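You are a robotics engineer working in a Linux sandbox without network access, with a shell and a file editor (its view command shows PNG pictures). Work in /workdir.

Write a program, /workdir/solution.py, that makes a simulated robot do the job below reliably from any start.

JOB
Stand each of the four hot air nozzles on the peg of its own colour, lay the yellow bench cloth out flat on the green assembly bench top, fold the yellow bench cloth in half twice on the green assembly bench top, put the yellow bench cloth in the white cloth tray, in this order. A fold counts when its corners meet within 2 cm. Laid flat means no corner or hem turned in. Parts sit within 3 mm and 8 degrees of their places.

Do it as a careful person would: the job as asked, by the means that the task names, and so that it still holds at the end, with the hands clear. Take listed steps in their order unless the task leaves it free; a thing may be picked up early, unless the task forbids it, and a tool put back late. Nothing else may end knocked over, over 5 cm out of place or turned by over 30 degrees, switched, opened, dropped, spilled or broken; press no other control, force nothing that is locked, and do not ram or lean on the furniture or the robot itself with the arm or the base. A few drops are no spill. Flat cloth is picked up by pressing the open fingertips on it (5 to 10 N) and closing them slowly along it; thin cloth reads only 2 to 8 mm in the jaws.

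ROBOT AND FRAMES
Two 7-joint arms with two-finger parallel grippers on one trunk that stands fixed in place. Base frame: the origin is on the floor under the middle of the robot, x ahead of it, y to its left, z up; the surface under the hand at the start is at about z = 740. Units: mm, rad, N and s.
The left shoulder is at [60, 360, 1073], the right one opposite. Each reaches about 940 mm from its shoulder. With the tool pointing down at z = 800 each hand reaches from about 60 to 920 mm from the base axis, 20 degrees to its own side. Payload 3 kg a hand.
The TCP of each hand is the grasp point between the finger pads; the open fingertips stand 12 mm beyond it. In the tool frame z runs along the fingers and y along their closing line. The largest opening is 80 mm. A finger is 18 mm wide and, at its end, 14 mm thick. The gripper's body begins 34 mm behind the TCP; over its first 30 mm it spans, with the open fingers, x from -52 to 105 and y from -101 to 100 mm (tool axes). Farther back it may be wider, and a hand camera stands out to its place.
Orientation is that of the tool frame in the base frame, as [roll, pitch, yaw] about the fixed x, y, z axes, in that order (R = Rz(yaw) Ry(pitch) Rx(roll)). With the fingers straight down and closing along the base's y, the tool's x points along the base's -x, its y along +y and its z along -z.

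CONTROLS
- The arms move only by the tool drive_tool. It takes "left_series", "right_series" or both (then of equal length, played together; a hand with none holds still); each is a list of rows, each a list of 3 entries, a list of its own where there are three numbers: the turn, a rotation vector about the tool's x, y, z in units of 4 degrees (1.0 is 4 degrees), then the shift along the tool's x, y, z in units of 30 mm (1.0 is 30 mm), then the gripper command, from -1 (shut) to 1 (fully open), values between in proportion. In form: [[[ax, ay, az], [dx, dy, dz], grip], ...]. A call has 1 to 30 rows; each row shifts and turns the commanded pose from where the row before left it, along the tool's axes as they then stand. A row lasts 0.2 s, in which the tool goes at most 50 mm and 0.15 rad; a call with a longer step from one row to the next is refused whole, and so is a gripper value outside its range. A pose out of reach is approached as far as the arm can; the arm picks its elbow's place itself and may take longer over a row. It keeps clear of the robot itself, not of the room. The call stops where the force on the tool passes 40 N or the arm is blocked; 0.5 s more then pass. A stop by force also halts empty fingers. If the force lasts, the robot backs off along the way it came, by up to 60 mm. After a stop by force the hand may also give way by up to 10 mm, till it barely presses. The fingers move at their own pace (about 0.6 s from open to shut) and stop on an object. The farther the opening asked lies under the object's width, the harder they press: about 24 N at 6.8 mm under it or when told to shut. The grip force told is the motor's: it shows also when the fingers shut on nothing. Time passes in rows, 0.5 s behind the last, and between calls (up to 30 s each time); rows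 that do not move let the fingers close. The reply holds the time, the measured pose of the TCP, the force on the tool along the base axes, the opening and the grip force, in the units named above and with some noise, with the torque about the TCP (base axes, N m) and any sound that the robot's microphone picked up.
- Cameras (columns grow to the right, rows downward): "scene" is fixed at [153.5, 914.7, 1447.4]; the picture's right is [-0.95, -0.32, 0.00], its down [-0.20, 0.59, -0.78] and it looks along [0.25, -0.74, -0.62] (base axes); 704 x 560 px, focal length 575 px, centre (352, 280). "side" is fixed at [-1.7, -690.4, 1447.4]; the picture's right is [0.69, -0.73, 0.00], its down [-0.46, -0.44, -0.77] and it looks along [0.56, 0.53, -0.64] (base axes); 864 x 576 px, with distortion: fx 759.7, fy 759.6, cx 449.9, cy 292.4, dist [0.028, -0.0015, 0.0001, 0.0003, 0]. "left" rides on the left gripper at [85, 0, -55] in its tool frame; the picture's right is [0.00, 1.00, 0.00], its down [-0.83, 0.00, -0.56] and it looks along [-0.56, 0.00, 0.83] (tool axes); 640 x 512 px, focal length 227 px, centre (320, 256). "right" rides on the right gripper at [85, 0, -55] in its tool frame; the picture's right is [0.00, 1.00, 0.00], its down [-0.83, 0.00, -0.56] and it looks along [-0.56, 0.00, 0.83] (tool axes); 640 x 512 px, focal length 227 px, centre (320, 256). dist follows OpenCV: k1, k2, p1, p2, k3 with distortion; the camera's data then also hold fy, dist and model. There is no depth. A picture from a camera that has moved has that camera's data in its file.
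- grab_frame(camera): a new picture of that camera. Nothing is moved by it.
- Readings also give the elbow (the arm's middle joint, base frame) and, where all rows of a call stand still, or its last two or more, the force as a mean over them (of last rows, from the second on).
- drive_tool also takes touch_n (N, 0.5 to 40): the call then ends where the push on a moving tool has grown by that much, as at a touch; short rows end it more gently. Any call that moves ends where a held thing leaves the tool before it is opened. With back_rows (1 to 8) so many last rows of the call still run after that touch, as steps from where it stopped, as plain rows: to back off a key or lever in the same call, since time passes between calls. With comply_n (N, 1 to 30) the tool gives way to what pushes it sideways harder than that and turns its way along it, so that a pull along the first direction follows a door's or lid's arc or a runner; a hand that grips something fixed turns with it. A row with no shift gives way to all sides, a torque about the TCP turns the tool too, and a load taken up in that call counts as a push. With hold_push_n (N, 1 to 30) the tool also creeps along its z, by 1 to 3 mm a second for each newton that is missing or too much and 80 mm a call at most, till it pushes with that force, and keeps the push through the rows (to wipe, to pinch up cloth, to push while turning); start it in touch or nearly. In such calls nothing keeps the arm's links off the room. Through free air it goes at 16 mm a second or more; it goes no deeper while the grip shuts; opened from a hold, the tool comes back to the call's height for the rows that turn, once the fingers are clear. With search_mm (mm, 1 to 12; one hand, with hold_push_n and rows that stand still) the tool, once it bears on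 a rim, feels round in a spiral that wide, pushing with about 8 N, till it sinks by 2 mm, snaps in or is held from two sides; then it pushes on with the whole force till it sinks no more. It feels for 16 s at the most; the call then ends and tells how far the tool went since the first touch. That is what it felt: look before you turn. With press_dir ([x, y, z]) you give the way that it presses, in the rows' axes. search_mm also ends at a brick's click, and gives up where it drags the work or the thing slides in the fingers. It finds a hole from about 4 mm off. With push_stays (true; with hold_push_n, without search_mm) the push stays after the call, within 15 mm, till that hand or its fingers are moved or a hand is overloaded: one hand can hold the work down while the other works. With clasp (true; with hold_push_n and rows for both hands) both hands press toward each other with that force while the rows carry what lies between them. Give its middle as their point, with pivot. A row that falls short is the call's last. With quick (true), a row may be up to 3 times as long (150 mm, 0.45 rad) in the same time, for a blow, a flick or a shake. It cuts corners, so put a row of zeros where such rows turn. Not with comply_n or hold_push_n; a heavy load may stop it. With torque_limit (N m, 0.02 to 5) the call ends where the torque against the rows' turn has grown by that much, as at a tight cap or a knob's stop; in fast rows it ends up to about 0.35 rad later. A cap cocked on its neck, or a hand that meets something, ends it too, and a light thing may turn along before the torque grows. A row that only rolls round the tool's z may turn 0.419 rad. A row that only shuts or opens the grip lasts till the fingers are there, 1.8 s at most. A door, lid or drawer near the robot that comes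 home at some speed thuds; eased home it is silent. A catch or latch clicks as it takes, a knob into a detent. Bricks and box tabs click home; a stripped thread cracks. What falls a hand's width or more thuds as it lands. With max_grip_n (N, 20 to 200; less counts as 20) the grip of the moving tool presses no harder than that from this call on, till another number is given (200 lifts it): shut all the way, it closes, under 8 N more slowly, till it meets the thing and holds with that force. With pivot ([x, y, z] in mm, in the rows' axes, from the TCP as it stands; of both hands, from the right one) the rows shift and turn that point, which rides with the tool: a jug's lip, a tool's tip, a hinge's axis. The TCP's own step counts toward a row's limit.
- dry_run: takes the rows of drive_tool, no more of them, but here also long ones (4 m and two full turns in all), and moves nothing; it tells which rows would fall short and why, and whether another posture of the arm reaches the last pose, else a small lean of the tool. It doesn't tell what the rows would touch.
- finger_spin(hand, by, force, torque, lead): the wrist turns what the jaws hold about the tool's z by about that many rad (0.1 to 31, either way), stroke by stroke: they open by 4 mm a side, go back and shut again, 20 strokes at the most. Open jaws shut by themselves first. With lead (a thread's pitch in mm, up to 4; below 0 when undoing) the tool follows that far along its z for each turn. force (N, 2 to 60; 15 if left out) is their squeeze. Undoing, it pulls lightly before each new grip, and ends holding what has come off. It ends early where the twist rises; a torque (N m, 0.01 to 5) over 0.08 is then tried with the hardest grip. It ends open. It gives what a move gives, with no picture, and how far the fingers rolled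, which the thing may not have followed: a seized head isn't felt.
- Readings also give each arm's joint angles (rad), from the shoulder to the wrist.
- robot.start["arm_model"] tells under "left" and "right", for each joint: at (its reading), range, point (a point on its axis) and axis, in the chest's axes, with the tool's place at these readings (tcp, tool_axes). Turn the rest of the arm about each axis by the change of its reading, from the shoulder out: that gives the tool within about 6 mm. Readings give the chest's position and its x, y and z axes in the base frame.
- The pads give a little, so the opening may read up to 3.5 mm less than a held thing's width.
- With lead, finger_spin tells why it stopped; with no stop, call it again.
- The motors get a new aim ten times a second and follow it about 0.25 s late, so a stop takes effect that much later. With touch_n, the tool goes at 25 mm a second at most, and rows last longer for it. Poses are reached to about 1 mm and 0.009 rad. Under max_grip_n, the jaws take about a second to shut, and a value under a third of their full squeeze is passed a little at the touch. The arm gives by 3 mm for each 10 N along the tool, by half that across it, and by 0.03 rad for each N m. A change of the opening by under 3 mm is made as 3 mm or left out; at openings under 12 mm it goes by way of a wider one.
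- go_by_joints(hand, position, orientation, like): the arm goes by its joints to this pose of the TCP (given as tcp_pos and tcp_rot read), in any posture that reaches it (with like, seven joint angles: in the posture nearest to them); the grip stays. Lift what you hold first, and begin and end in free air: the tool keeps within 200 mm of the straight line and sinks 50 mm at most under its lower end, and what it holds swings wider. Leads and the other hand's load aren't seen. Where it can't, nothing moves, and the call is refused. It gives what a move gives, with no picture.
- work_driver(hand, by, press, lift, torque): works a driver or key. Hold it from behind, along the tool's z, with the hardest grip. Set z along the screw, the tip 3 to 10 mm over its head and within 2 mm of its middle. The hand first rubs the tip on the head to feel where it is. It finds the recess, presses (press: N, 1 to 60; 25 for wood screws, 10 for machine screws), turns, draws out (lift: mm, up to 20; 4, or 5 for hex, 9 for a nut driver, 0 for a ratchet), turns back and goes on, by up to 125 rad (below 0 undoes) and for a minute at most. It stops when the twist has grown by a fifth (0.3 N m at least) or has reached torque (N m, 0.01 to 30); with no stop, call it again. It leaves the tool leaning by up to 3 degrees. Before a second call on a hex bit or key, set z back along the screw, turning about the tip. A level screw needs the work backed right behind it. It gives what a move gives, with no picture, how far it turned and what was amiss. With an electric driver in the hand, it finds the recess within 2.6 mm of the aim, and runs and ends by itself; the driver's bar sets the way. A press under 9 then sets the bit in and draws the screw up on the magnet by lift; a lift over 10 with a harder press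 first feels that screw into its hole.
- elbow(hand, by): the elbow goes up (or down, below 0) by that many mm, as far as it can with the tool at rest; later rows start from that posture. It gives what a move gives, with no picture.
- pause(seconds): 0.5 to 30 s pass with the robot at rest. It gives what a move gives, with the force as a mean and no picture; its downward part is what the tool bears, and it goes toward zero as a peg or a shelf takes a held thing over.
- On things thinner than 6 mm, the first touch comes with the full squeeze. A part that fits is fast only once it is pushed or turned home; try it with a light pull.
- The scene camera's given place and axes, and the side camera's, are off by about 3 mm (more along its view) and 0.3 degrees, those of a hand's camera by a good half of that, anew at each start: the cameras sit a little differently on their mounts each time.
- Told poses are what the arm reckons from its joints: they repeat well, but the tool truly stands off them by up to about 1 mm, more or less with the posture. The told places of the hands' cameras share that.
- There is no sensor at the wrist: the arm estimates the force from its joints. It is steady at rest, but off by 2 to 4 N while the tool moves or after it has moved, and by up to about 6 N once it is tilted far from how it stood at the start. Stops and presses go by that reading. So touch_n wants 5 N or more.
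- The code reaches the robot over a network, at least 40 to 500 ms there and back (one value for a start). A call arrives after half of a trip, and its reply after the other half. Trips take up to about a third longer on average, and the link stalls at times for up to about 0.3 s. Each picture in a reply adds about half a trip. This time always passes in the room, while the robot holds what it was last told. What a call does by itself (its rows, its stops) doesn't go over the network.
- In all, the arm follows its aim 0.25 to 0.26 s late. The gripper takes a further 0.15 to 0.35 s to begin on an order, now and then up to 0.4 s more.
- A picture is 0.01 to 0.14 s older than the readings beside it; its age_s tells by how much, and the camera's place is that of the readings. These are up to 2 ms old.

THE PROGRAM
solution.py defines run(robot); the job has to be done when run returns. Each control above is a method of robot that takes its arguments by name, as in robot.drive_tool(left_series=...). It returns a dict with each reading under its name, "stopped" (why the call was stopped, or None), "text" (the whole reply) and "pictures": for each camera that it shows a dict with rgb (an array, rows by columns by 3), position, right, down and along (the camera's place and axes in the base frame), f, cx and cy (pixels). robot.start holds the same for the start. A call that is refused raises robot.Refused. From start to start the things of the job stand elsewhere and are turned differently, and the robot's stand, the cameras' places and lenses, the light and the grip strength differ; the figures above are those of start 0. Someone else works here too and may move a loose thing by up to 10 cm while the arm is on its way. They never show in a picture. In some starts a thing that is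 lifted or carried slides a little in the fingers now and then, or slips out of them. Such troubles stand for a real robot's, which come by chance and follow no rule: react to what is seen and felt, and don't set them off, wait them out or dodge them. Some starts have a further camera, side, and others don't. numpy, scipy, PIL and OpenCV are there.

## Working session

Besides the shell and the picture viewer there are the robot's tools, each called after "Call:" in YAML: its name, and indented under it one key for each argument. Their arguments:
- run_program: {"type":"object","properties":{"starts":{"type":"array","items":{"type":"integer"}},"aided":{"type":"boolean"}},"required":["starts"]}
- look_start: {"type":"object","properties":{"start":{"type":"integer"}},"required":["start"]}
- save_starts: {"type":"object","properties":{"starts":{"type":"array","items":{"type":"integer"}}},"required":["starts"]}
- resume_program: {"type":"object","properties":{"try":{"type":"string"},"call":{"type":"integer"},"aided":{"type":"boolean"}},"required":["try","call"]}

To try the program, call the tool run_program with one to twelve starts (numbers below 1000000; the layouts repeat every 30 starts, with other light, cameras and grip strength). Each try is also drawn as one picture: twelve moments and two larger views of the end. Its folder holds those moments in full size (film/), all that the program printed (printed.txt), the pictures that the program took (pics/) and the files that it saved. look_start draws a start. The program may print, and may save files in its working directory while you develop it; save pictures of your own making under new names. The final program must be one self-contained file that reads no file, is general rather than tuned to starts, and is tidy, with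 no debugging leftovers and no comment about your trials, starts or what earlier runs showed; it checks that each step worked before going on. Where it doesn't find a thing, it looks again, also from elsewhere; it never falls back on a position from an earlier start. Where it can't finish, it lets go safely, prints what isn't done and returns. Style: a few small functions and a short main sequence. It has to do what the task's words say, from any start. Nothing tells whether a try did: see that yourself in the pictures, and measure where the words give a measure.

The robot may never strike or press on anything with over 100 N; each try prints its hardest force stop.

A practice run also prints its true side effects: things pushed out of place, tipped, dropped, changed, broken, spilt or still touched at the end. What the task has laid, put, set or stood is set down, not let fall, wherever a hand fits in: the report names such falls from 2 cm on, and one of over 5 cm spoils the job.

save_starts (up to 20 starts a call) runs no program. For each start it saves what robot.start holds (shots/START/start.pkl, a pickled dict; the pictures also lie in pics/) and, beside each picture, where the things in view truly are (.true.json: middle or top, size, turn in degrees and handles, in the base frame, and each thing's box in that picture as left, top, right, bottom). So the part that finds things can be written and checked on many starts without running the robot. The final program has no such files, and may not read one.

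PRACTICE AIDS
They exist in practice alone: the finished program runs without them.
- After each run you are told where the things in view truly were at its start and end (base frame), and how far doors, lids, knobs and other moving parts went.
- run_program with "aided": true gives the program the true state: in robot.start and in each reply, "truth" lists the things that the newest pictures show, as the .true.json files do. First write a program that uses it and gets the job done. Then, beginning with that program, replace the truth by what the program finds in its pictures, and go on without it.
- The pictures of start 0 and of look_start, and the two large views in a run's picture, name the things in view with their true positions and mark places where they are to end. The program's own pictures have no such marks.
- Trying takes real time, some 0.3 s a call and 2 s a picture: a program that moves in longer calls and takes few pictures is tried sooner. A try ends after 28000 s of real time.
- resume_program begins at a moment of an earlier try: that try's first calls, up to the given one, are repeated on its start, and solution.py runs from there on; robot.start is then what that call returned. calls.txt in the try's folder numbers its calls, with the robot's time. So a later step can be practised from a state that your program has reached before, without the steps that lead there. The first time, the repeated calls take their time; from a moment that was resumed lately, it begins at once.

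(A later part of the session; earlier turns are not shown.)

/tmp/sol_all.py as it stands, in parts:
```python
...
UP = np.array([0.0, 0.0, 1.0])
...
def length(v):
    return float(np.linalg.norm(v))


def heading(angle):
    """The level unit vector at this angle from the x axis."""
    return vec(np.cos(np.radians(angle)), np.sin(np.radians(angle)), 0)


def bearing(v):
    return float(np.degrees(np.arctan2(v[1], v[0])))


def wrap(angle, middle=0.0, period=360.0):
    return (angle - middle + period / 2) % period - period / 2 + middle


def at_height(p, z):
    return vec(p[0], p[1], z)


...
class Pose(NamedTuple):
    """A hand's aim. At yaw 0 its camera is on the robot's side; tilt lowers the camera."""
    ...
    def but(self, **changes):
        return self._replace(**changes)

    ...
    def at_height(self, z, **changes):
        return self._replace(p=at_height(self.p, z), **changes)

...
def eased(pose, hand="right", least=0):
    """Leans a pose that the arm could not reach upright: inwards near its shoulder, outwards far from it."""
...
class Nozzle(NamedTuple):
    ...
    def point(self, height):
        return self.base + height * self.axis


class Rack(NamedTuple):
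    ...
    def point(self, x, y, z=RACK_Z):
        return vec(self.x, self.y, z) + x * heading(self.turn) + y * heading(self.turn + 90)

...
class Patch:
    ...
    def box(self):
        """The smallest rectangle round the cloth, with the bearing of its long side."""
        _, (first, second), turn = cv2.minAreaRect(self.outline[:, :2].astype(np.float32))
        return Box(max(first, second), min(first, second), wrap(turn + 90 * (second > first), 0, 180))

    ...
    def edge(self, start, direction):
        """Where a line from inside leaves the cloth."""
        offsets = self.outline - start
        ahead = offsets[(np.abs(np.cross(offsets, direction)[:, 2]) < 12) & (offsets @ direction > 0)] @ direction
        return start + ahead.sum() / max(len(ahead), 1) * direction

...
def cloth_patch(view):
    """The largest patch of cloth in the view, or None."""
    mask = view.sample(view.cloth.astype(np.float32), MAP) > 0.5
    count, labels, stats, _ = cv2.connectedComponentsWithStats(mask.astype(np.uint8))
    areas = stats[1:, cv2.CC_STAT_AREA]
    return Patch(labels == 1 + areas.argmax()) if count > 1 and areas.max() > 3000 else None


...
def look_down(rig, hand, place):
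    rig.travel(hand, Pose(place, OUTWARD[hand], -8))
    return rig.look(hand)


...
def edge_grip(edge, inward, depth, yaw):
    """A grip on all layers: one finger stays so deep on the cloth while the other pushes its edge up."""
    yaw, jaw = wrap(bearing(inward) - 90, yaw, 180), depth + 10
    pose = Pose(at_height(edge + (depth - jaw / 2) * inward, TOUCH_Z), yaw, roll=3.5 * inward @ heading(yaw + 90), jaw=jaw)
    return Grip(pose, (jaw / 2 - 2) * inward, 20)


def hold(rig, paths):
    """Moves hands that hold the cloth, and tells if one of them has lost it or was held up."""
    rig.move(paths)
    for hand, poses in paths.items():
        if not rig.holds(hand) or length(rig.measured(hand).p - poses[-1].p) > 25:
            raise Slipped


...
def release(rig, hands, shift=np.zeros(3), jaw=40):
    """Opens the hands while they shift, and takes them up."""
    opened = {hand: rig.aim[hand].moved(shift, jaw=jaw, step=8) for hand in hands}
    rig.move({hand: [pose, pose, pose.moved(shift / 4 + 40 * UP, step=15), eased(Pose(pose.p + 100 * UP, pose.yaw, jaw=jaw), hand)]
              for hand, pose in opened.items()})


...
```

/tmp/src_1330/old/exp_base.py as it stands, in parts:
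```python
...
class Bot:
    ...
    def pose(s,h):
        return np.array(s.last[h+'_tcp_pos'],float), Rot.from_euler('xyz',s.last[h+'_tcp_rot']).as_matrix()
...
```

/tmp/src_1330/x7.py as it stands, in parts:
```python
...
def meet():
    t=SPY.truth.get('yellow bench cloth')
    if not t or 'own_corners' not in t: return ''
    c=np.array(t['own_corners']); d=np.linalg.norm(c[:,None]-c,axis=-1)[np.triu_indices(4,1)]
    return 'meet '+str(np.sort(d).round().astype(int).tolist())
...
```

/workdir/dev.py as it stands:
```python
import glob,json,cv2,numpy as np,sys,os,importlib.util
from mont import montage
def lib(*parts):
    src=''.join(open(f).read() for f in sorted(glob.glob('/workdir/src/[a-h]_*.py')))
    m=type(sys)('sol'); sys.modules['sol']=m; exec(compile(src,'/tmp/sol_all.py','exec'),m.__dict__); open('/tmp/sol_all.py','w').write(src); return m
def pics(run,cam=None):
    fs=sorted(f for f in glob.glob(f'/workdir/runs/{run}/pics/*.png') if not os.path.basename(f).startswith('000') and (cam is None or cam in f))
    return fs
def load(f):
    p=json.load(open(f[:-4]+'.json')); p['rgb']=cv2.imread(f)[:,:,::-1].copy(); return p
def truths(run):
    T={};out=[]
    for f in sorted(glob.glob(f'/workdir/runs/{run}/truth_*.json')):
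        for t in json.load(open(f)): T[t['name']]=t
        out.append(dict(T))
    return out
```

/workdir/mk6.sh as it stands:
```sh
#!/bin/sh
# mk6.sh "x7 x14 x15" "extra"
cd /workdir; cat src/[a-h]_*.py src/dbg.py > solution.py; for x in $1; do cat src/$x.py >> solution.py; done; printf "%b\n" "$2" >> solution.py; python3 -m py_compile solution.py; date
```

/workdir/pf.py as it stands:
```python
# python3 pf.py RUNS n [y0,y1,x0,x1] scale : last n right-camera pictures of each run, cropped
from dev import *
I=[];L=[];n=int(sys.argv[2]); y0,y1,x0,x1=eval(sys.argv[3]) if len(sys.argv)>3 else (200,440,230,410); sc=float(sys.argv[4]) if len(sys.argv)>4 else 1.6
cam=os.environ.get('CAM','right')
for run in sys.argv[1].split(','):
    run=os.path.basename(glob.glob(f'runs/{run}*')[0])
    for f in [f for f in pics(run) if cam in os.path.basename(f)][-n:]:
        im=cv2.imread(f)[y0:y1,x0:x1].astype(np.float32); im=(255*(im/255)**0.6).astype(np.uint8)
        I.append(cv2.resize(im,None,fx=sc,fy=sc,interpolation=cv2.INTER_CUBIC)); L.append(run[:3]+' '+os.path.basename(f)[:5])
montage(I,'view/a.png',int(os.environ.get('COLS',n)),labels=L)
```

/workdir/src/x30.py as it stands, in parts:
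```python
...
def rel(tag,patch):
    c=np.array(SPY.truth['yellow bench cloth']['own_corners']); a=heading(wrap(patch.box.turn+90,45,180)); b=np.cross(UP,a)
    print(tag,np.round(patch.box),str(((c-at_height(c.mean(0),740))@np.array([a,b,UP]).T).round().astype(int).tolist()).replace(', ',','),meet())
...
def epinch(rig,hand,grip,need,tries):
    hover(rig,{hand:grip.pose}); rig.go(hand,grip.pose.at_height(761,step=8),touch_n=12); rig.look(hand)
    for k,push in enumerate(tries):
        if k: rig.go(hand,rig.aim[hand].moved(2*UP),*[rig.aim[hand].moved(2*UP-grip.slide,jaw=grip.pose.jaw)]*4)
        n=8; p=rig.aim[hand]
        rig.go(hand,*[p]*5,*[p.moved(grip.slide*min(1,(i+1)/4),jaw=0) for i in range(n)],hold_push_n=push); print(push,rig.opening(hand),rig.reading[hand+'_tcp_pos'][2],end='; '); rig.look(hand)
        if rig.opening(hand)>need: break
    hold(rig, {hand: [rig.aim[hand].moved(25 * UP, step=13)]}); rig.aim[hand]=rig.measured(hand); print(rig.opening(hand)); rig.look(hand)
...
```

```bash
cd /workdir; cat src/d_cloth_see.py
```

```text
# ---------------------------------------------------------------- finding the cloth and the tray

CLOTH_LONG, CLOTH_SHORT = 420.0, 300.0
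TRAY_LONG, TRAY_SHORT, TRAY_RIM_Z, TRAY_FLOOR_Z = 285.0, 215.0, 770.0, 744.0
MAP_ORIGIN = vec(200, -450, BENCH_Z + 2)
MAP = MAP_ORIGIN + np.moveaxis(np.indices((850, 1100, 1))[..., 0], 0, -1)


class Box(NamedTuple):
    long: float
    short: float
    turn: float


class Patch:
    """The cloth as it shows on the bench: its cells and its outline, both a millimetre apart."""

    def __init__(self, mask):
        columns, rows = cv2.findContours(mask.astype(np.uint8), cv2.RETR_EXTERNAL, cv2.CHAIN_APPROX_NONE)[0][0][:, 0].T
        outline = ndimage.gaussian_filter1d(MAP[rows, columns], 1.5, axis=0, mode="wrap")
        run = np.cumsum(np.linalg.norm(outline - np.roll(outline, 1, 0), axis=1))
        self.outline = outline[np.searchsorted(run, np.arange(run[-1]))]
        self.cells = MAP[mask]
        self.middle = self.cells.mean(0)
        self.share = len(self.cells) / (CLOTH_LONG * CLOTH_SHORT)

    @cached_property
    def box(self):
        """The smallest rectangle round the cloth, with the bearing of its long side."""
        _, (first, second), turn = cv2.minAreaRect(self.outline[:, :2].astype(np.float32))
        return Box(max(first, second), min(first, second), wrap(turn + 90 * (second > first), 0, 180))

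    def extreme(self, direction):
        reach = self.outline @ direction
        return self.outline[reach > reach.max() - 1].mean(0)

    @cached_property
    def quad(self):
        """The outermost places towards the box's four corners, as [near, far] by [right, left]."""
        return vec(*([self.extreme(heading(self.box.turn + angle)) for angle in end] for end in ((-135, 135), (-45, 45))))

    def bluntness(self, corner):
        """How far a corner lies inside the point where the two sides next to it would meet."""
        ways = [way * np.sign((corner - self.middle) @ way) for way in (heading(self.box.turn), heading(self.box.turn + 90))]
        reaches = [(self.edge(corner - 55 * one - 55 * other, one) - corner) @ one for one, other in (ways, ways[::-1])]
        return sum(reaches) / np.sqrt(2)

    def edge(self, start, direction):
        """Where a line from inside leaves the cloth."""
        offsets = self.outline - start
        ahead = offsets[(np.abs(np.cross(offsets, direction)[:, 2]) < 12) & (offsets @ direction > 0)] @ direction
        return start + ahead.sum() / max(len(ahead), 1) * direction

    def sharpest(self, index):
        """The index of the outline's most pointed place near this one."""
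        before, here, after = (self.outline.take(index + np.arange(-12, 13) + shift, 0, mode="wrap") for shift in (-25, 0, 25))
        return (index - 12 + np.linalg.norm(before + after - 2 * here, axis=1).argmax()) % len(self.outline)

    def legs(self, index):
        """The ways that the outline takes from its point of this index, forwards and backwards."""
        return [unit(np.subtract(*self.outline.take(index + way * np.array([50, 8]), 0, mode="wrap"))) for way in (1, -1)]

    def sides(self):
        """Each side's flaw as a straight, whole hem, its bearing from the middle, and its ends for the right and left hand."""
        (near_right, near_left), (far_right, far_left) = self.quad
        for direction, right, left in ((0, far_right, far_left), (180, near_right, near_left),
                                       (90, near_left, far_left), (-90, far_right, near_right)):
            gaps = np.linalg.norm(np.linspace(right, left, 20)[:, None] - self.outline, axis=-1).min(1)
            whole = CLOTH_LONG if direction % 180 else CLOTH_SHORT
            out = heading(self.box.turn + direction)
            ends = [end + 0.7 * np.clip(self.bluntness(end) - 3, 0, 20) * out for end in (right, left)]
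            yield gaps.max() + abs(length(left - right) - (whole - 5)), direction, *ends

    def flaps(self):
        """Where something may be turned in: the edge, the way out there and the flap's depth."""
        for turn, whole, count in ((self.box.turn, CLOTH_LONG, 2), (self.box.turn + 90, CLOTH_SHORT, 3)):
            way, offsets = heading(turn), self.cells @ heading(turn + 90)
            for offset in np.linspace(offsets.min() + 32, offsets.max() - 32, count):
                strip = self.cells[np.abs(offsets - offset) < 1]
                first, last = strip[np.argsort(strip @ way)[[0, -1]]]
                if length(last - first) < whole - 15:
                    yield from ((first, -way, 26), (last, way, 26))
        yield from self.ears()

    def ears(self):
        for corner, angle in zip(self.quad.reshape(4, 3), (-135, 135, -45, 45)):
            if 7 < self.bluntness(corner) < 50:
                yield corner, heading(self.box.turn + angle), max(self.bluntness(corner), 18)

    def is_flat(self):
        taut = self.box.long > CLOTH_LONG - 2 and all(flaw < 13 for flaw, *_ in self.sides())
        return taut and self.is_folded(0) and not any(self.flaps())

    def is_folded(self, folds):
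        """Whether the outline is that of the cloth lying flat after so many folds, with nothing turned in or astray."""
        long, short = (CLOTH_LONG, CLOTH_SHORT, CLOTH_LONG / 2, CLOTH_SHORT / 2)[folds:folds + 2]
        lengths = np.linalg.norm(self.quad[1] - self.quad[0], axis=-1)
        widths = np.linalg.norm(self.quad[:, 1] - self.quad[:, 0], axis=-1)
        full = lengths.min() > long - 15 and widths.min() > short - 15 and self.share > 0.965 / 2 ** folds
        return full and self.box.long < long + 18 and self.box.short < short + (15, 13, 14)[folds]


def cloth_patch(view):
    """The largest patch of cloth in the view, or None."""
    mask = view.sample(view.cloth.astype(np.float32), MAP) > 0.5
    count, labels, stats, _ = cv2.connectedComponentsWithStats(mask.astype(np.uint8))
    areas = stats[1:, cv2.CC_STAT_AREA]
    return Patch(labels == 1 + areas.argmax()) if count > 1 and areas.max() > 3000 else None


class Tray(NamedTuple):
    """The tray's middle and the bearing of its long side."""
    x: float
    y: float
    turn: float

    def point(self, x, y, z):
        return vec(self.x, self.y, z) + x * heading(self.turn) + y * heading(self.turn + 90)

    def holds(self, patch):
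        """Whether the cloth lies inside the rim and still has the size that two folds gave it."""
        offsets = (patch.outline - self.point(0, 0, 0)) @ vec(heading(self.turn), heading(self.turn + 90)).T
        inside = (np.abs(offsets) < (TRAY_LONG / 2 + 4, TRAY_SHORT / 2 + 4)).all()
        return inside and patch.share > 0.235 and patch.box.long < CLOTH_LONG / 2 + 20 and patch.box.short < CLOTH_SHORT / 2 + 16

    def rim(self, margin=0.0):
        """Places all round the rim, so far outside it."""
        corners = vec([1, 1], [1, -1], [-1, -1], [-1, 1], [1, 1]) * (TRAY_LONG / 2 + margin, TRAY_SHORT / 2 + margin)
        local = np.concatenate([np.linspace(a, b, 24, endpoint=False) for a, b in zip(corners, corners[1:])])
        return vec(self.x, self.y, TRAY_RIM_Z) + local @ vec(heading(self.turn), heading(self.turn + 90))


def fit_tray(view):
    """The tray, if the view shows a white rim of its size with darker or coloured things outside."""
    red, green, blue = np.moveaxis(view.logs, -1, 0)
    level = np.median(red[view.bench]) if view.bench.any() else np.inf
    white = np.clip(np.minimum.reduce([red - level - 0.35, red - green + 0.13, blue - green + 0.35]) / 0.1, -1, 1)

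    def score(guesses, margins=(4, 12)):
        rims = vec(*([Tray(*guess).rim(sign * margin) for sign in (-1, 1) for margin in margins] for guess in guesses))
        inside, outside = np.split(view.sample(white, rims), 2, axis=1)
        return (inside - outside).mean((1, 2)) / 2

    _, _, stats, middles = cv2.connectedComponentsWithStats((white > 0).astype(np.uint8))
    places = view.on_level(middles[1:][stats[1:, cv2.CC_STAT_AREA] > 3000], TRAY_RIM_Z)
    guesses = [(x + dx, y + dy, turn) for x, y, _ in places for dx, dy in product((-30, 0, 30), repeat=2) for turn in range(-90, 90, 15)]
    if not guesses:
        return None
    rough, _ = climb(lambda g: score(g, (8, 20, 35)), vec(*guesses), vec(20, 20, 8), -np.inf, np.inf)
    best, match = climb(score, rough[None], vec(8, 8, 3), -np.inf, np.inf)
    return Tray(best[0], best[1], wrap(best[2], 0, 180)) if match > 0.55 else None
```

```bash
cd /workdir; ls -d */ | head -30; ls runs 2>/dev/null | tail -15; for d in $(ls -d tries/09[3-8]* 2>/dev/null); do echo $d; cat $d/printed.txt | cut -c1-250; done; cat src/x7.py src/x14.py src/dbg.py
```

```text
__pycache__/
lock/
pics/
runs/
shots/
src/
start0/
view/
087_start22
088_start16
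088_start19
088_start3
088_start7
089_start16
090_start16
091_start16
092_start16
093_start16
094_start16
095_start16
096_start16
097_start16
098_start16
import sys
def announce(*names):
    for n in names:
        def wrapf(f,n=n):
            def g(*a,**k):
                log(f"STEP {n} t={SPY.last['t']} #{SPY.n}",*[short(x) for x in a if isinstance(x,(str,int,float))]); return f(*a,**k)
            return g
        globals()[n]=wrapf(globals()[n])
def meet():
    t=SPY.truth.get('yellow bench cloth')
    if not t or 'own_corners' not in t: return ''
    c=np.array(t['own_corners']); d=np.linalg.norm(c[:,None]-c,axis=-1)[np.triu_indices(4,1)]
    return 'meet '+str(np.sort(d).round().astype(int).tolist())
_fc,_pd=find_cloth,put_down
def find_cloth(rig,lane):
    SPY.cloth_on=True; SPY.noz_on=False
    p=_fc(rig,lane)
    log('   SEE box',short(np.array(p.box)),'mid',short(p.middle[:2]),'area',len(p.cells),'blunt','/'.join(str(round(p.bluntness(c))) for c in p.quad.reshape(4,3)),'flaw','/'.join(str(round(s[0])) for s in p.sides()),'L',short(np.linalg.norm(p.quad[1]-p.quad[0],axis=-1)),'W',short(np.linalg.norm(p.quad[:,1]-p.quad[:,0],axis=-1)),[i for i in range(3) if p.is_folded(i)],'FLAT'*int(p.is_flat()),meet(),SPY.truth.get('yellow bench cloth',{}).get('lies_open'))
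    if SPY.last['t']>CAP: raise Trouble('cap')
    return p
def put_down(*a):
    if sys.exc_info()[0]: log('SLIPPED',where())
    return _pd(*a)
trace('find_rack','find_nozzle','look_closely','best_grasp','lower_until_touch','put_aside')
announce('rack_nozzles','put_cloth_away','take_diagonal','take_short_hem','spread','sweep_open','smooth','fold_once','fold_again','stow','withdraw')
_fl=find_lane
def find_lane(rig,site):
    l=_fl(rig,site); log('   NOTE lane',short(l[:3])); return l
_tt=take_tip
def take_tip(rig,*a):
    h=_tt(rig,*a); log('   NOTE',h[0]+str(round(hand_line(rig)[1]) if rig.holds(OTHER[h]) else '')); return h
_pi=pinch
def pinch(rig,grips):
    try: _pi(rig,grips)
    finally: log('   NOTE','p'+'+'.join(f"{g.pose.jaw:.0f}:{rig.opening(h):.0f}" for h,g in grips.items()))
CAP=9999; NOZ=True
_rn=rack_nozzles
def rack_nozzles(rig,site): return _rn(rig,site) if NOZ else site
def calibrate(rig,rack,_c=calibrate): NOZ and _c(rig,rack)
final_run=run
def run(robot):
    spy=Spy(robot); spy.noz_on=True
    try: final_run(spy)
    except Exception: log(traceback.format_exc()); print(traceback.format_exc()[-400:])
def corners(tag,turn,m):
    c=np.array(SPY.truth['yellow bench cloth']['own_corners'])
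    s=f"{tag}{((c-at_height(m,740))@vec(heading(turn),heading(turn+90),UP).T).round().astype(int).tolist()}"
    log('   NOTE',s.replace(', ',','))
def fold(rig, grips, hang, end, direction,_f=fold):
    l,r=grips['left'][0].p,grips['right'][0].p; corners('at',bearing(l-r)-90,(l+r)/2)
    _f(rig,grips,hang,end,direction); log('   NOTE',f"o{rig.opening('left')},{rig.opening('right')}")
def stow(rig,lane,grips,_f=stow):
    corners('at',30,grips['left'][0].p); _f(rig,lane,grips)


# ---- development only
import time, pickle, json, traceback
T0=time.time(); LOG=open('log.txt','w'); SPY=None
def log(*a): print(*a,file=LOG,flush=True)
def why(t):
    if not t: return ''
    for k,v in (('changed by as much','TOUCH'),('left the tool','LEFT-TOOL'),('passed its limit','FORCE-STOP'),('it sank','SANK')):
        if k in t: return v+t[10:18]
    return t[:120]
def short(x):
    if isinstance(x,np.ndarray): return str(np.round(x,2 if abs(x).max()<1.01 else 1).tolist()) if x.size<=24 else f'arr{x.shape}'
    if isinstance(x,(float,np.floating)): return f'{x:.1f}'
    if isinstance(x,dict): return '{'+', '.join(f'{k}:{short(v)}' for k,v in x.items())+'}'
    if isinstance(x,(list,tuple)): return (type(x).__name__ if hasattr(x,'_fields') else '')+'('+', '.join(map(short,x))+')'
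    if isinstance(x,(str,int,bool,np.bool_,np.integer,type(None))): return str(x)
    return type(x).__name__
def trace(*names):
    for n in names:
        def wrapf(f,n=n):
            def g(*a,**k):
                r=f(*a,**k); log(f'   > {n}',*[short(x) for x in a if isinstance(x,str)],'=',short(r)[:600]); return r
            return g
        globals()[n]=wrapf(globals()[n])
def where(): return ' < '.join(f'{f.name}:{f.lineno}' for f in traceback.extract_tb(__import__('sys').exc_info()[2])[::-1] if f.name not in('g','run'))
class Spy:
    cloth_on=False; noz_on=False
    def __init__(s,robot):
        global SPY; SPY=s
        s.r=robot; s.Refused=robot.Refused; s.start=robot.start; s.truth={}; s.n=0
        if 'left_tcp_pos' not in s.start: s.start=robot.pause(seconds=0.5)
        s.last=s.start; s.note(robot.start)
    def note(s,rep):
        for t in rep.get('truth') or []: s.truth[t['name']]=t
    def __getattr__(s,name):
        f=getattr(s.r,name)
        def call(**kw):
            rep=f(**kw); s.n+=1; s.note(rep)
            if name=='grab_frame':
                tr=rep.get('truth') or []
                log(f"[{time.time()-T0:4.0f}] #{s.n} pic {kw['camera']}",*[f"cloth {np.array(t['own_corners']).astype(int).tolist()} {t['lies_open']}" for t in tr if 'own_corners' in t and s.cloth_on],*[f"{t['name'][:3]} {np.array(t['centre']).astype(int).tolist()} t{t['tilt']}" for t in tr if t['name'].endswith('nozzle') and s.noz_on])
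                if tr: json.dump(tr,open(f'truth_{s.n:03d}.json','w'))
            elif name=='dry_run':
                if 'every row is in reach' not in rep: log(f"#{s.n} dry:",rep['text'][:200].replace('\n',' '))
            else:
                s.last=rep
                hands=[h for h in HANDS if h+'_series' in kw or kw.get('hand')==h] or HANDS
                ex={k:v for k,v in rep.items() if k not in('stopped','text','t','truth','pictures','stops so far') and not k.startswith(('stopped in','left_','right_','chest','left joints','right joints'))}
                log(f"[{time.time()-T0:4.0f}] #{s.n} t={rep['t']} {name[:5]} {why(rep.get('stopped'))}",*[f"|{h[0]} {rep[h+'_tcp_pos']} F{rep[h+'_force']} o{rep[h+'_opening']} q{np.round(rep[h+'_joint angles'],1).tolist()}" for h in hands],ex or '')
            return rep
        return call
```

View /workdir/view/a.png

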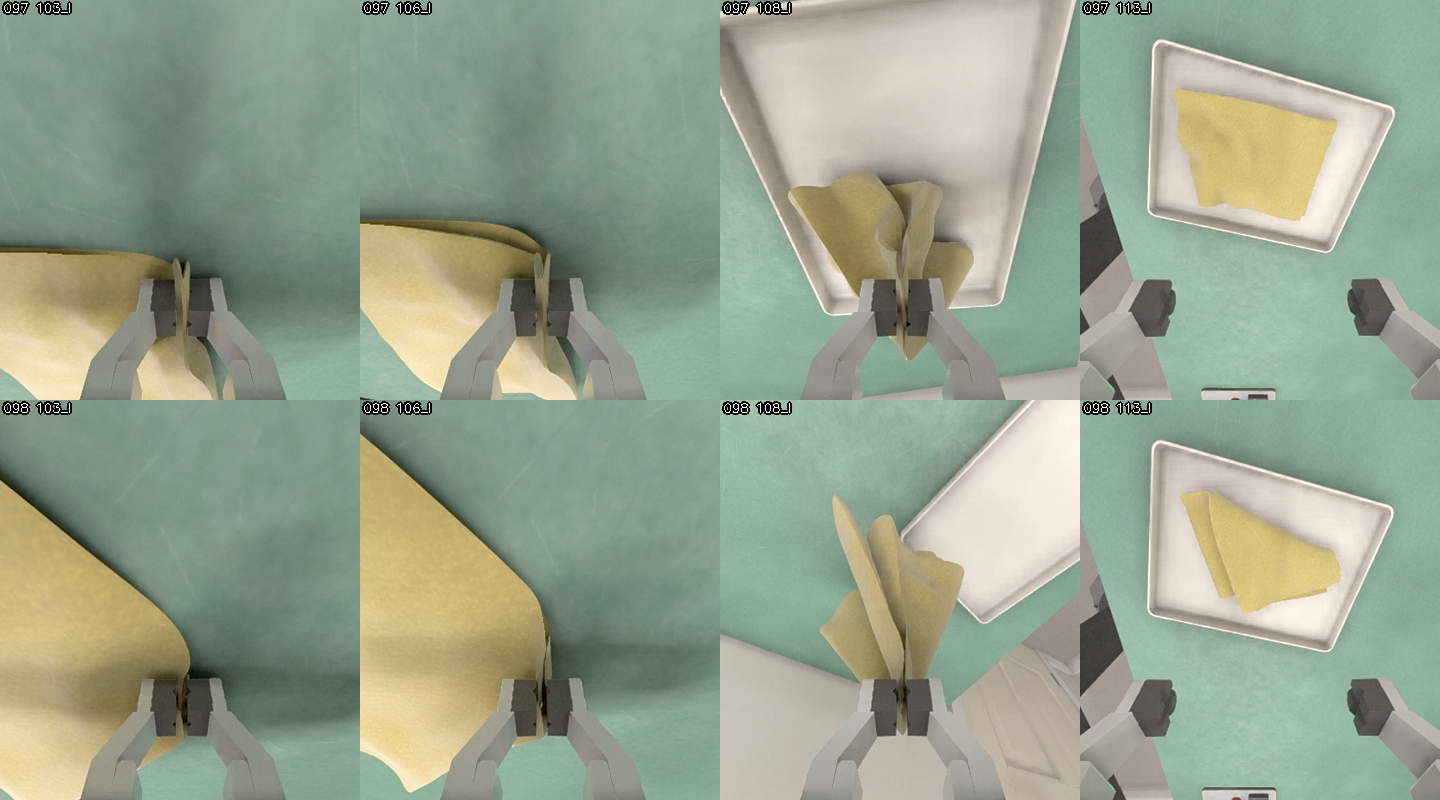

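```bash
cd /workdir; for d in runs/09[2-8]*; do echo $d; cat $d/printed.txt | cut -c1-250; done; cat cs.py f2.py; cat mock2.py | head -80
```

```text
runs/092_start16
peel {}
peeled [[147,-106,1],[-146,-101,1],[-145,-107,1],[148,-109,2]] 37.6 35.6
got [[127,-111,1],[-133,-105,1],[-131,-110,1],[128,-114,3]] 2.6 3.6
hung [[-2,-101,42],[-3,-97,45],[-7,-104,49],[9,-104,45]] 2.6 3.6
fold2 [219. 155. -61.] [[0,1,2],[-3,3,2],[-3,-2,3],[6,-2,1]] meet [4, 5, 5, 6, 9, 10]
runs/093_start16
knead {}
shut [[134,-106,1],[-133,-103,1],[-130,-108,1],[132,-110,2]] 79.9 4.0
open [[142,-101,1],[-139,-99,1],[-137,-104,1],[143,-104,2]] 79.9 35.3
shut [[133,-107,1],[-131,-104,1],[-129,-109,1],[133,-109,2]] 79.9 5.0
open [[142,-101,1],[-135,-102,1],[-133,-106,2],[144,-103,2]] 79.9 35.6
shut [[133,-107,1],[-129,-105,1],[-127,-110,1],[133,-109,2]] 79.9 4.0
up [[131,-109,1],[-128,-106,1],[-127,-111,1],[131,-112,2]] 79.9 4.0
runs/094_start16
{} stow2 {}
r 7 3.6; l 7 4.3; 
fold2 [218. 158. -61.] [[1,0,3],[-5,4,2],[-3,-1,3],[7,-3,2]] meet [4, 6, 7, 7, 10, 14]
l 7 4.3; l 5 8.9; 
tray [287. 172.  -9.] [[26,-46,1],[-29,54,5],[-36,40,5],[38,-48,12]] meet [16, 17, 105, 114, 115, 122]
runs/095_start16
stow3 {}
7 11.2 755.6; 6.3
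tray [313. 161. -10.] [[25,-40,15],[-45,43,5],[-24,40,7],[44,-43,36]] meet [21, 29, 94, 109, 112, 128]
runs/096_start16
stow4 {}
7 5.3 755.5; 5.0
tray [220. 158. -11.] [[1,-5,7],[-7,5,6],[-3,9,8],[8,-9,6]] meet [5, 9, 13, 14, 21, 22]
runs/097_start16
stow5 {'h': 880}
7 5.0 755.1; 5.0
tray [214. 160. -10.] [[3,-5,7],[-8,7,5],[-5,1,7],[10,-3,5]] meet [7, 8, 10, 15, 17, 21]
runs/098_start16
stow5 {'full': True, 'diag': True}
7 4.6 755.2; 4.6
tray [184. 183.  16.] [[-1,-5,10],[9,-2,10],[-12,13,5],[4,-6,17]] meet [9, 9, 10, 22, 26, 27]
# compact cloth summary: python3 cs.py 'RUNGLOB' [from_call]
import sys,glob,re
lo=int(sys.argv[2]) if len(sys.argv)>2 else 0; hi=int(sys.argv[3]) if len(sys.argv)>3 else 9999
for d in sorted(glob.glob('/workdir/runs/'+sys.argv[1])):
    print('==',d.split('/')[-1]); line='';n=0;last=''
    def flush():
        global line
        if line and lo<=n<=hi: print(line)
        line=''
    for l in open(d+'/log.txt'):
        l=l.rstrip(); m=re.match(r'\[ *(\d+)\] #(\d+)',l)
        if m: n=int(m[2]); last=l[:24]
        if l.startswith('   SEE'):
            flush(); l=re.sub(r'(?<!\b0)\.\d(?!\d*$)','',l).replace(', ',','); l=l.replace('   SEE box ','').replace('corners ','c').replace('area ','A')
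            if not re.search(r'A(1[012]\d{4}|6\d{4}|3[0-6]\d{3}) ',l): l=re.sub(r' blunt.*(?= \S+$)','',l)
            if not re.search(r'A(12[1-9]\d{3}|6\d{4}|3[0-6]\d{3}) ',l): l=re.sub(r' L \[.*(?= \S+$)','',l)
            if not re.search(r'A1[012]\d{4} ',l): l=re.sub(r' blunt \S+ flaw \S+','',l)
            line=f'#{n} {l}'
        elif l.startswith('STEP'):
            w=l.split(); 
            line+=' '+w[1].replace('take_','').replace('sweep_open','s')+(':'+w[4].split('.')[0] if len(w)>4 else '')+('/'+w[5][:3] if w[1]=='spread' and len(w)>5 else '')
        elif l.startswith('SLIPPED'): line+=f' SLIP#{n}['+'<'.join(x for x in re.findall(r'(\w+):\d+',l) if x not in('lay_out','put_cloth_away'))+']'
        elif l.startswith('   NOTE') or l.startswith('Traceback'): line+=' '+l.strip().replace(', ',',').replace('NOTE ','')
        elif 'take_tip' in l and l.startswith('   >'): line+=' '+l.split('(')[1][0]+('+' if 'True' in l else '-')
        elif 'FORCE-STOP' in l: line+=f' F#{n}'
        elif 'LEFT-TOOL' in l: line+=f' lost#{n}'
        elif 'out of reach' in l:
            t='J'+re.search(r'joint ([\d, ]+) at',l)[1].replace(' ','') if 'joint' in l else 'arm' if 'other arm' in l else 'far'
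            t=' '+re.search(r"'(\w)\w+ hand out",l)[1]+t
            if not line.endswith(t): line+=t
    flush(); print('  ',last)
# corners after fold 2, in the packet frame (a: towards crease 2, b: towards spine), by stacking order
import sys,json,re,numpy as np
def go(run,n1,n2):
    g=lambda n:np.array([t for t in json.load(open(f'runs/{run}/truth_{n:03d}.json')) if 'own_corners' in t][0]['own_corners'])
    c1,c2=g(n1),g(n2); a=np.array([.866,.5,0]); b=np.array([-.5,.866,0])
    print(run)
    for i in range(4):
        print('  ',i,'far' if (c1[i]-c1.mean(0))@a>0 else 'near',c1[i].astype(int),'->',np.round([(c2[i]-c2.mean(0))@a,(c2[i]-c2.mean(0))@b,c2[i][2]]))
for s in sys.argv[1:]:
    r,x=s.split(':'); go(r,*map(int,x.split(',')))
from mock import *
exec(open('src/dbg.py').read().replace("open('log.txt','w')","open('/tmp/log.txt','w')"),S.__dict__)
for x in sys.argv[1:]: exec(open(f'src/{x}.py').read(),S.__dict__)
for near,y,tray in ((374,20,S.Tray(619,380,-3)),(350,-77,S.Tray(470,275,19)),(372,78,S.Tray(682,450,-19))):
    b=Bot(); b.start['t']=0; S.SPY=types.SimpleNamespace(last={'t':0},n=0,truth={'yellow bench cloth':{'own_corners':[[0,0,0]]*4}}); rig=S.Rig(b); lane=S.Lane(near,y,tray,np.array([[0,0,-999,1.]])); S.find_tray=lambda r,n:(tray,None); rig.look=lambda h:None
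    p=rect((near+212,y),420,300,0)
    for fl,d,r,l in p.sides():
        g=lane.fit(S.hem_grips(p,{'left':l,'right':r})); b.far={}; b.rows=0
        if not g: print(near,y,d,'no'); continue
        S.pinch(rig,g); S.spread(rig,lane,S.wrap(d+180)); a={h[0]:(np.round(q.pose.p[:2]).tolist(),round(q.pose.yaw),np.round(rig.aim[h].p[:2]).tolist(),round(rig.aim[h].yaw)) for h,q in g.items()}
        S.cloth_patch=lambda v:rect((near+212,y),420-30*(d%180==0),300-30*(d%180!=0),0); t=b.rows
        S.open_flaps(rig,lane,S.wrap(d+180))
        print(near,y,d,round(fl),a,{h[0]:round(v) for h,v in b.far.items()},round(t*.2),round(b.rows*.2))
    for k,(c,l,w,t) in enumerate((((near+215,y),420,300,0),((near+190,y-20),310,215,33),((near+240,y-10),218,158,123))):
        p=rect(c,l,w,t); g,f=((S.middle_grips,S.fold_once),(S.double_grips,S.fold_again),(S.spine_grip,S.stow))[k]
        b.far={}; grips=lane.fit(g(p)); f(rig,lane,grips); print(f.__name__,{h[0]:round(v) for h,v in b.far.items()},end='; ')
    S.cloth_patch=lambda v:rect((near+230,y),480,60,38); b.far={}
    try: S.take_diagonal(rig,lane,rect((near+200,y+50),200,150,20),S.UP)
    except S.Slipped: print('slip')
    S.cloth_patch=lambda v:rect((near+200,y),300,200,90); S.take_short_hem(rig,lane); S.spread(rig,lane,180,True); S.smooth(rig,lane,rect((near+212,y),420,300,0)); print({h:round(rig.aim[h].yaw) for h in S.HANDS})
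    S.find_lane=lambda *a:lane; S.cloth_patch=lambda v:rect((near+212,y),420,300,0)
    try: S.put_cloth_away(rig,None)
    except S.Trouble as e: print(e)
```

```bash
cd /workdir; cat > src/x31.py <<'EOF'
def snapc(rig,tag,turn):
    rig.robot.grab_frame(camera='left'); c=np.array(SPY.truth['yellow bench cloth']['own_corners']); a=heading(turn); b=np.cross(UP,a)
    q=(c-at_height(c.mean(0),740))@np.array([a,b,UP]).T
    print(tag,'top-bot',np.round((q[1]+q[2]-q[0]-q[3])/2).astype(int).tolist(),'z',round(q[:,2].mean()),meet()[-4:],end=' | ')
def trailer(p0,f0,p1,f1,L=160,n=12):
    w0,w1=p0-L*heading(f0),p1-L*heading(f1); D=length((w1-w0)[:2]); out=[]; last=f0
    for t in np.linspace(0,1,n+1)[1:]:
        w=(2*t**3-3*t*t+1)*w0+(t**3-2*t*t+t)*D*heading(f0)+(3*t*t-2*t**3)*w1+(t**3-t*t)*D*heading(f1)
        v=(6*t*t-6*t)*(w0-w1)+(3*t*t-4*t+1)*D*heading(f0)+(3*t*t-2*t)*D*heading(f1)
        last=wrap(bearing(v),last); out.append((w+L*heading(last),last))
    return out
def stow6(rig,lane,patch,s=0,h=803,low=775,L=160,snaps=(4,8),step=25):
    tray=lane.tray; a = heading(wrap(patch.box.turn + 90, 45, 180)); b=np.cross(UP,a)
    grip=edge_grip(patch.edge(patch.middle + s * b, a), -a, 32, bearing(a) - 90); grip=grip._replace(pose=grip.pose.but(roll=np.sign(grip.pose.roll)*2))
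    epinch(rig,'left',grip,3.3,(7,7,12)); p=rig.aim['left']; off=np.degrees(np.arctan2(s,65))
    end=tray.point(-1.1*s,64-s/8,768); poses=[]
    for q,f in trailer(p.p,bearing(a)+off,end,tray.turn+90+off,L):
        y=(q-tray.point(0,0,0))@heading(tray.turn+90); z=min(np.interp(y,(-190,-130),(low,h)),768+length((q-end)[:2])*0.7)
        poses.append(eased(Pose(at_height(q,z),f-off-90,jaw=0,step=step),'left'))
    for i,j in zip((0,*snaps),(*snaps,len(poses))):
        hold(rig,{'left':poses[i:j]}); snapc(rig,j,poses[j-1].yaw+90)
    print(); release(rig, ["left"], jaw=26)
    patch=cloth_patch(look_down(rig,'left',lane.tray.point(0,0,1000))); rel('tray',patch)
EOF
rm -rf lock/*; ./mk6.sh "x7 x21 x30 x31" "V=[(stow6,dict(s=0)),(stow6,dict(s=45)),(stow6,dict(s=0,h=840))]"
```

```text
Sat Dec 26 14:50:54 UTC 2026
```

Call:
resume_program:
  try: "094_start16"
  call: 72
  aided: true

```text
start 16: the program ran to its end; ended at 197 s after 16 calls; force stops 0; side effects: none; picture: runs/099_start16/film.png
truly, at the start (base frame, mm): fine nozzle middle [527.0, -242.0, 769.0], turned 98.0 degrees; small nozzle middle [530.0, -377.0, 769.0], turned 6.0 degrees; medium nozzle middle [456.0, -273.0, 769.0], turned -49.0 degrees; wide nozzle middle [398.0, -364.0, 752.0], turned 36.0 degrees; yellow bench cloth middle [544.0, 4.0, 762.0], its own corners [[601.0, 38.0, 741.0], [632.0, -42.0, 755.0], [493.0, -63.0, 741.0], [553.0, 114.0, 741.0]], 17% lying open; green assembly bench top top [700.0, 60.0, 740.0], turned -90.0 degrees; white cloth tray top [592.0, 370.0, 744.0], turned 76.0 degrees; nozzle panel middle [535.0, -300.0, 744.0], turned -90.0 degrees; nozzle rack middle [585.0, -300.0, 760.0], turned -90.0 degrees; cloth tray middle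 [592.0, 370.0, 755.0], turned -104.0 degrees
truly, at the end (base frame, mm): fine nozzle middle [527.0, -242.0, 769.0], turned 98.0 degrees; small nozzle middle [530.0, -377.0, 769.0], turned 6.0 degrees; medium nozzle middle [456.0, -273.0, 769.0], turned -49.0 degrees; wide nozzle middle [398.0, -364.0, 752.0], turned 36.0 degrees; yellow bench cloth middle [594.0, 383.0, 749.0], its own corners [[669.0, 287.0, 747.0], [661.0, 282.0, 747.0], [675.0, 293.0, 748.0], [672.0, 288.0, 746.0]], 26% lying open; green assembly bench top top [700.0, 60.0, 740.0], turned -90.0 degrees; white cloth tray top [592.0, 370.0, 744.0], turned 76.0 degrees; cloth tray middle [592.0, 370.0, 755.0], turned -104.0 degrees; nozzle panel middle [535.0, -300.0, 744.0], turned -90.0 degrees; nozzle rack middle [585.0, -300.0, 760.0], turned -90.0 degrees
stow6 {'s': 0}
7 11.6 755.1; 4.0
4 top-bot [-6, 4, 2] z 3  14] | 8 top-bot [-1, 5, 2] z 4  12] | 12 top-bot [0, 2, 1] z 7  17] | 
tray [216. 161. -17.] [[-1,0,7],[-8,6,7],[7,-4,8],[1,-2,6]] meet [3, 6, 9, 9, 13, 18]
```

Call:
resume_program:
  try: "094_start16"
  call: 72
  aided: true

```text
start 16: the program ran to its end; ended at 197 s after 16 calls; force stops 0; side effects: none; picture: runs/100_start16/film.png
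truly, at the start (base frame, mm): fine nozzle middle [527.0, -242.0, 769.0], turned 98.0 degrees; small nozzle middle [530.0, -377.0, 769.0], turned 6.0 degrees; medium nozzle middle [456.0, -273.0, 769.0], turned -49.0 degrees; wide nozzle middle [398.0, -364.0, 752.0], turned 36.0 degrees; yellow bench cloth middle [544.0, 4.0, 762.0], its own corners [[601.0, 38.0, 741.0], [632.0, -42.0, 755.0], [493.0, -63.0, 741.0], [553.0, 114.0, 741.0]], 17% lying open; green assembly bench top top [700.0, 60.0, 740.0], turned -90.0 degrees; white cloth tray top [592.0, 370.0, 744.0], turned 76.0 degrees; nozzle panel middle [535.0, -300.0, 744.0], turned -90.0 degrees; nozzle rack middle [585.0, -300.0, 760.0], turned -90.0 degrees; cloth tray middle [592.0, 370.0, 755.0], turned -104.0 degrees
truly, at the end (base frame, mm): fine nozzle middle [527.0, -242.0, 769.0], turned 98.0 degrees; small nozzle middle [530.0, -377.0, 769.0], turned 6.0 degrees; medium nozzle middle [456.0, -273.0, 769.0], turned -49.0 degrees; wide nozzle middle [398.0, -364.0, 752.0], turned 36.0 degrees; yellow bench cloth middle [596.0, 371.0, 748.0], its own corners [[686.0, 284.0, 747.0], [674.0, 279.0, 746.0], [677.0, 286.0, 749.0], [691.0, 289.0, 747.0]], 27% lying open; green assembly bench top top [700.0, 60.0, 740.0], turned -90.0 degrees; white cloth tray top [592.0, 370.0, 744.0], turned 76.0 degrees; cloth tray middle [592.0, 370.0, 755.0], turned -104.0 degrees; nozzle panel middle [535.0, -300.0, 744.0], turned -90.0 degrees; nozzle rack middle [585.0, -300.0, 760.0], turned -90.0 degrees
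stow6 {'s': 45}
7 11.9 755.3; 11.2
4 top-bot [-8, 9, 1] z 3  16] | 8 top-bot [-8, 11, 1] z 3  17] | 12 top-bot [-7, 12, 0] z 7  20] | 
tray [222. 160.  -9.] [[0,-4,7],[-7,7,6],[1,5,9],[6,-8,7]] meet [7, 8, 9, 13, 14, 20]
```

```bash
cd /workdir; CAM=left COLS=4 python3 pf.py 099,100 6 0,430,60,580 0.7
```

```text
(no output)
```

View /workdir/view/a.png

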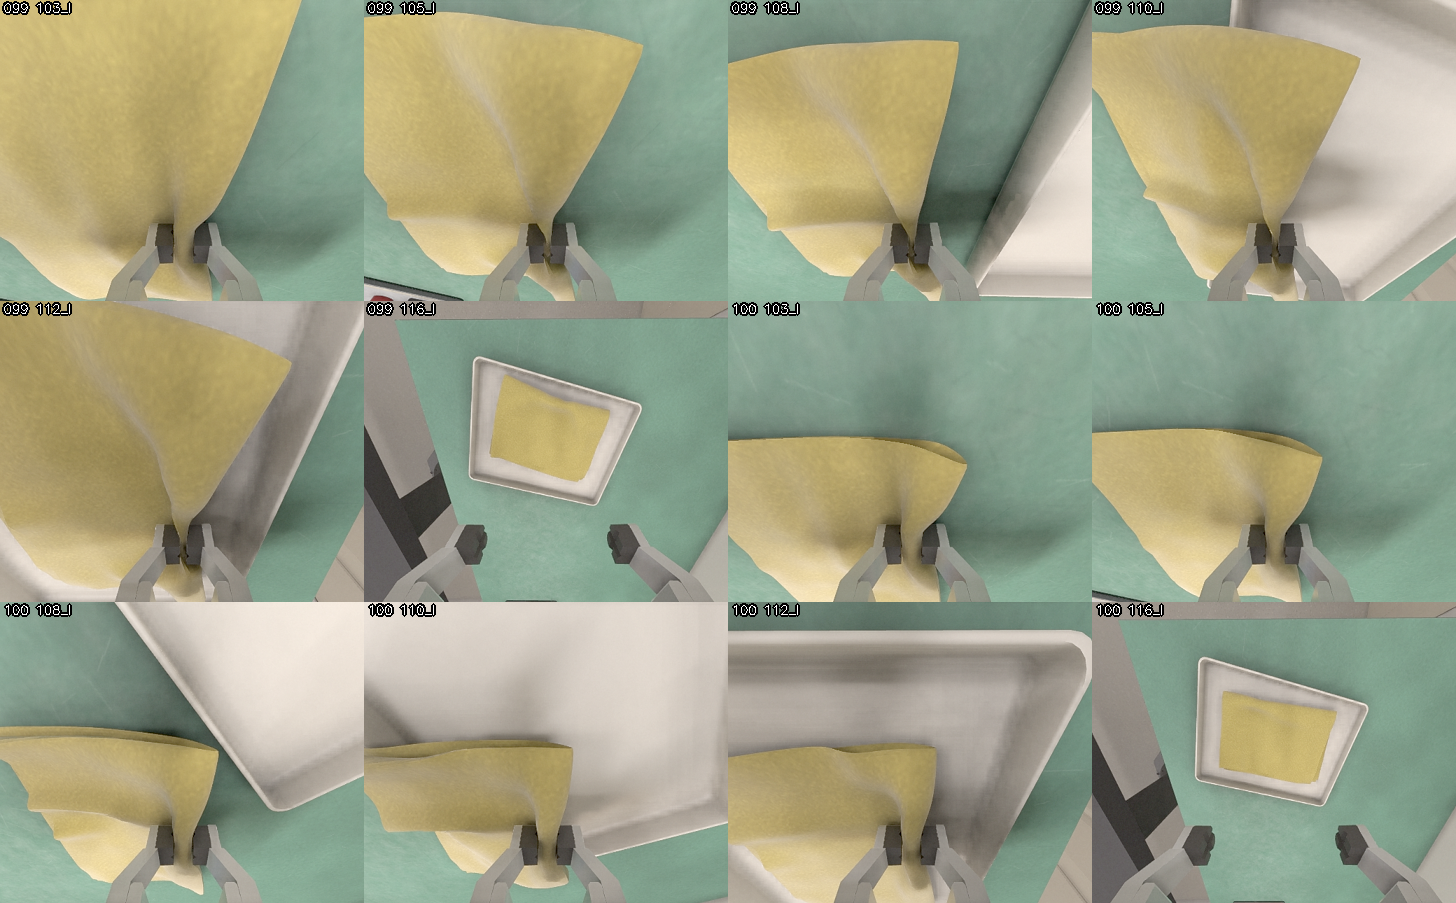

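```bash
cd /workdir; rm -rf lock/*; ./mk6.sh "x7 x21 x30 x31" "V=[(stow6,dict(s=0,h=840)),(stow6,dict(s=0,h=790)),(stow6,dict(s=-35,h=815)),(stow6,dict(s=20,h=820,step=12))]"
```

```text
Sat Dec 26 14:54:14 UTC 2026
```

Call:
resume_program:
  try: "094_start16"
  call: 72
  aided: true

```text
start 16: the program ran to its end; ended at 198 s after 16 calls; force stops 0; side effects: none; picture: runs/101_start16/film.png
truly, at the start (base frame, mm): fine nozzle middle [527.0, -242.0, 769.0], turned 98.0 degrees; small nozzle middle [530.0, -377.0, 769.0], turned 6.0 degrees; medium nozzle middle [456.0, -273.0, 769.0], turned -49.0 degrees; wide nozzle middle [398.0, -364.0, 752.0], turned 36.0 degrees; yellow bench cloth middle [544.0, 4.0, 762.0], its own corners [[601.0, 38.0, 741.0], [632.0, -42.0, 755.0], [493.0, -63.0, 741.0], [553.0, 114.0, 741.0]], 17% lying open; green assembly bench top top [700.0, 60.0, 740.0], turned -90.0 degrees; white cloth tray top [592.0, 370.0, 744.0], turned 76.0 degrees; nozzle panel middle [535.0, -300.0, 744.0], turned -90.0 degrees; nozzle rack middle [585.0, -300.0, 760.0], turned -90.0 degrees; cloth tray middle [592.0, 370.0, 755.0], turned -104.0 degrees
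truly, at the end (base frame, mm): fine nozzle middle [527.0, -242.0, 769.0], turned 98.0 degrees; small nozzle middle [530.0, -377.0, 769.0], turned 6.0 degrees; medium nozzle middle [456.0, -273.0, 769.0], turned -49.0 degrees; wide nozzle middle [398.0, -364.0, 752.0], turned 36.0 degrees; yellow bench cloth middle [588.0, 387.0, 748.0], its own corners [[655.0, 285.0, 747.0], [648.0, 282.0, 747.0], [660.0, 292.0, 749.0], [658.0, 286.0, 746.0]], 26% lying open; green assembly bench top top [700.0, 60.0, 740.0], turned -90.0 degrees; white cloth tray top [592.0, 371.0, 744.0], turned 76.0 degrees; cloth tray middle [592.0, 371.0, 755.0], turned -104.0 degrees; nozzle panel middle [535.0, -300.0, 744.0], turned -90.0 degrees; nozzle rack middle [585.0, -300.0, 760.0], turned -90.0 degrees
stow6 {'s': 0, 'h': 840}
7 11.9 755.4; 4.0
4 top-bot [-7, 6, 2] z 3  16] | 8 top-bot [-5, 8, 4] z 4  17] | 12 top-bot [0, 3, 2] z 7  16] | 
tray [215. 160. -21.] [[-1,0,7],[-7,5,7],[7,-2,9],[1,-3,6]] meet [3, 7, 8, 9, 11, 16]
```

Call:
resume_program:
  try: "094_start16"
  call: 72
  aided: true

```text
start 16: the program ran to its end; ended at 198 s after 16 calls; force stops 0; side effects: none; picture: runs/102_start16/film.png
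truly, at the start (base frame, mm): fine nozzle middle [527.0, -242.0, 769.0], turned 98.0 degrees; small nozzle middle [530.0, -377.0, 769.0], turned 6.0 degrees; medium nozzle middle [456.0, -273.0, 769.0], turned -49.0 degrees; wide nozzle middle [398.0, -364.0, 752.0], turned 36.0 degrees; yellow bench cloth middle [544.0, 4.0, 762.0], its own corners [[601.0, 38.0, 741.0], [632.0, -42.0, 755.0], [493.0, -63.0, 741.0], [553.0, 114.0, 741.0]], 17% lying open; green assembly bench top top [700.0, 60.0, 740.0], turned -90.0 degrees; white cloth tray top [592.0, 370.0, 744.0], turned 76.0 degrees; nozzle panel middle [535.0, -300.0, 744.0], turned -90.0 degrees; nozzle rack middle [585.0, -300.0, 760.0], turned -90.0 degrees; cloth tray middle [592.0, 370.0, 755.0], turned -104.0 degrees
truly, at the end (base frame, mm): fine nozzle middle [527.0, -242.0, 769.0], turned 98.0 degrees; small nozzle middle [530.0, -377.0, 769.0], turned 6.0 degrees; medium nozzle middle [456.0, -273.0, 769.0], turned -49.0 degrees; wide nozzle middle [398.0, -364.0, 752.0], turned 36.0 degrees; yellow bench cloth middle [596.0, 382.0, 748.0], its own corners [[671.0, 286.0, 747.0], [664.0, 281.0, 747.0], [679.0, 296.0, 747.0], [672.0, 286.0, 745.0]], 26% lying open; green assembly bench top top [700.0, 60.0, 740.0], turned -90.0 degrees; white cloth tray top [596.0, 405.0, 744.0], turned 74.0 degrees; cloth tray middle [596.0, 405.0, 755.0], turned -106.0 degrees; nozzle panel middle [535.0, -300.0, 744.0], turned -90.0 degrees; nozzle rack middle [585.0, -300.0, 760.0], turned -90.0 degrees
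stow6 {'s': 0, 'h': 790}
7 11.6 755.1; 4.0
4 top-bot [-7, 5, 2] z 3  14] | 8 top-bot [0, 3, 1] z 3  18] | 12 top-bot [3, 0, 1] z 6  21] | 
tray [217. 169. -17.] [[-1,0,7],[-8,5,7],[11,-5,7],[-1,-1,5]] meet [2, 9, 10, 12, 13, 21]
```

Call:
resume_program:
  try: "094_start16"
  call: 72
  aided: true

```text
start 16: the program ran to its end; ended at 199 s after 16 calls; force stops 0; side effects: none; picture: runs/103_start16/film.png
truly, at the start (base frame, mm): fine nozzle middle [527.0, -242.0, 769.0], turned 98.0 degrees; small nozzle middle [530.0, -377.0, 769.0], turned 6.0 degrees; medium nozzle middle [456.0, -273.0, 769.0], turned -49.0 degrees; wide nozzle middle [398.0, -364.0, 752.0], turned 36.0 degrees; yellow bench cloth middle [544.0, 4.0, 762.0], its own corners [[601.0, 38.0, 741.0], [632.0, -42.0, 755.0], [493.0, -63.0, 741.0], [553.0, 114.0, 741.0]], 17% lying open; green assembly bench top top [700.0, 60.0, 740.0], turned -90.0 degrees; white cloth tray top [592.0, 370.0, 744.0], turned 76.0 degrees; nozzle panel middle [535.0, -300.0, 744.0], turned -90.0 degrees; nozzle rack middle [585.0, -300.0, 760.0], turned -90.0 degrees; cloth tray middle [592.0, 370.0, 755.0], turned -104.0 degrees
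truly, at the end (base frame, mm): fine nozzle middle [527.0, -242.0, 769.0], turned 98.0 degrees; small nozzle middle [530.0, -377.0, 769.0], turned 6.0 degrees; medium nozzle middle [456.0, -273.0, 769.0], turned -49.0 degrees; wide nozzle middle [398.0, -364.0, 752.0], turned 36.0 degrees; yellow bench cloth middle [591.0, 382.0, 748.0], its own corners [[653.0, 278.0, 747.0], [652.0, 277.0, 748.0], [672.0, 292.0, 745.0], [652.0, 282.0, 745.0]], 27% lying open; green assembly bench top top [700.0, 60.0, 740.0], turned -90.0 degrees; white cloth tray top [592.0, 370.0, 744.0], turned 76.0 degrees; cloth tray middle [592.0, 370.0, 755.0], turned -104.0 degrees; nozzle panel middle [535.0, -300.0, 744.0], turned -90.0 degrees; nozzle rack middle [585.0, -300.0, 760.0], turned -90.0 degrees
stow6 {'s': -35, 'h': 815}
7 11.6 755.2; 10.9
4 top-bot [-1, 4, 1] z 3  19] | 8 top-bot [8, -5, 0] z 13  24] | 12 top-bot [8, -8, 0] z 6  25] | 
tray [224. 160. -22.] [[-6,2,7],[-7,3,8],[15,-10,5],[-2,5,5]] meet [2, 5, 6, 22, 24, 25]
```

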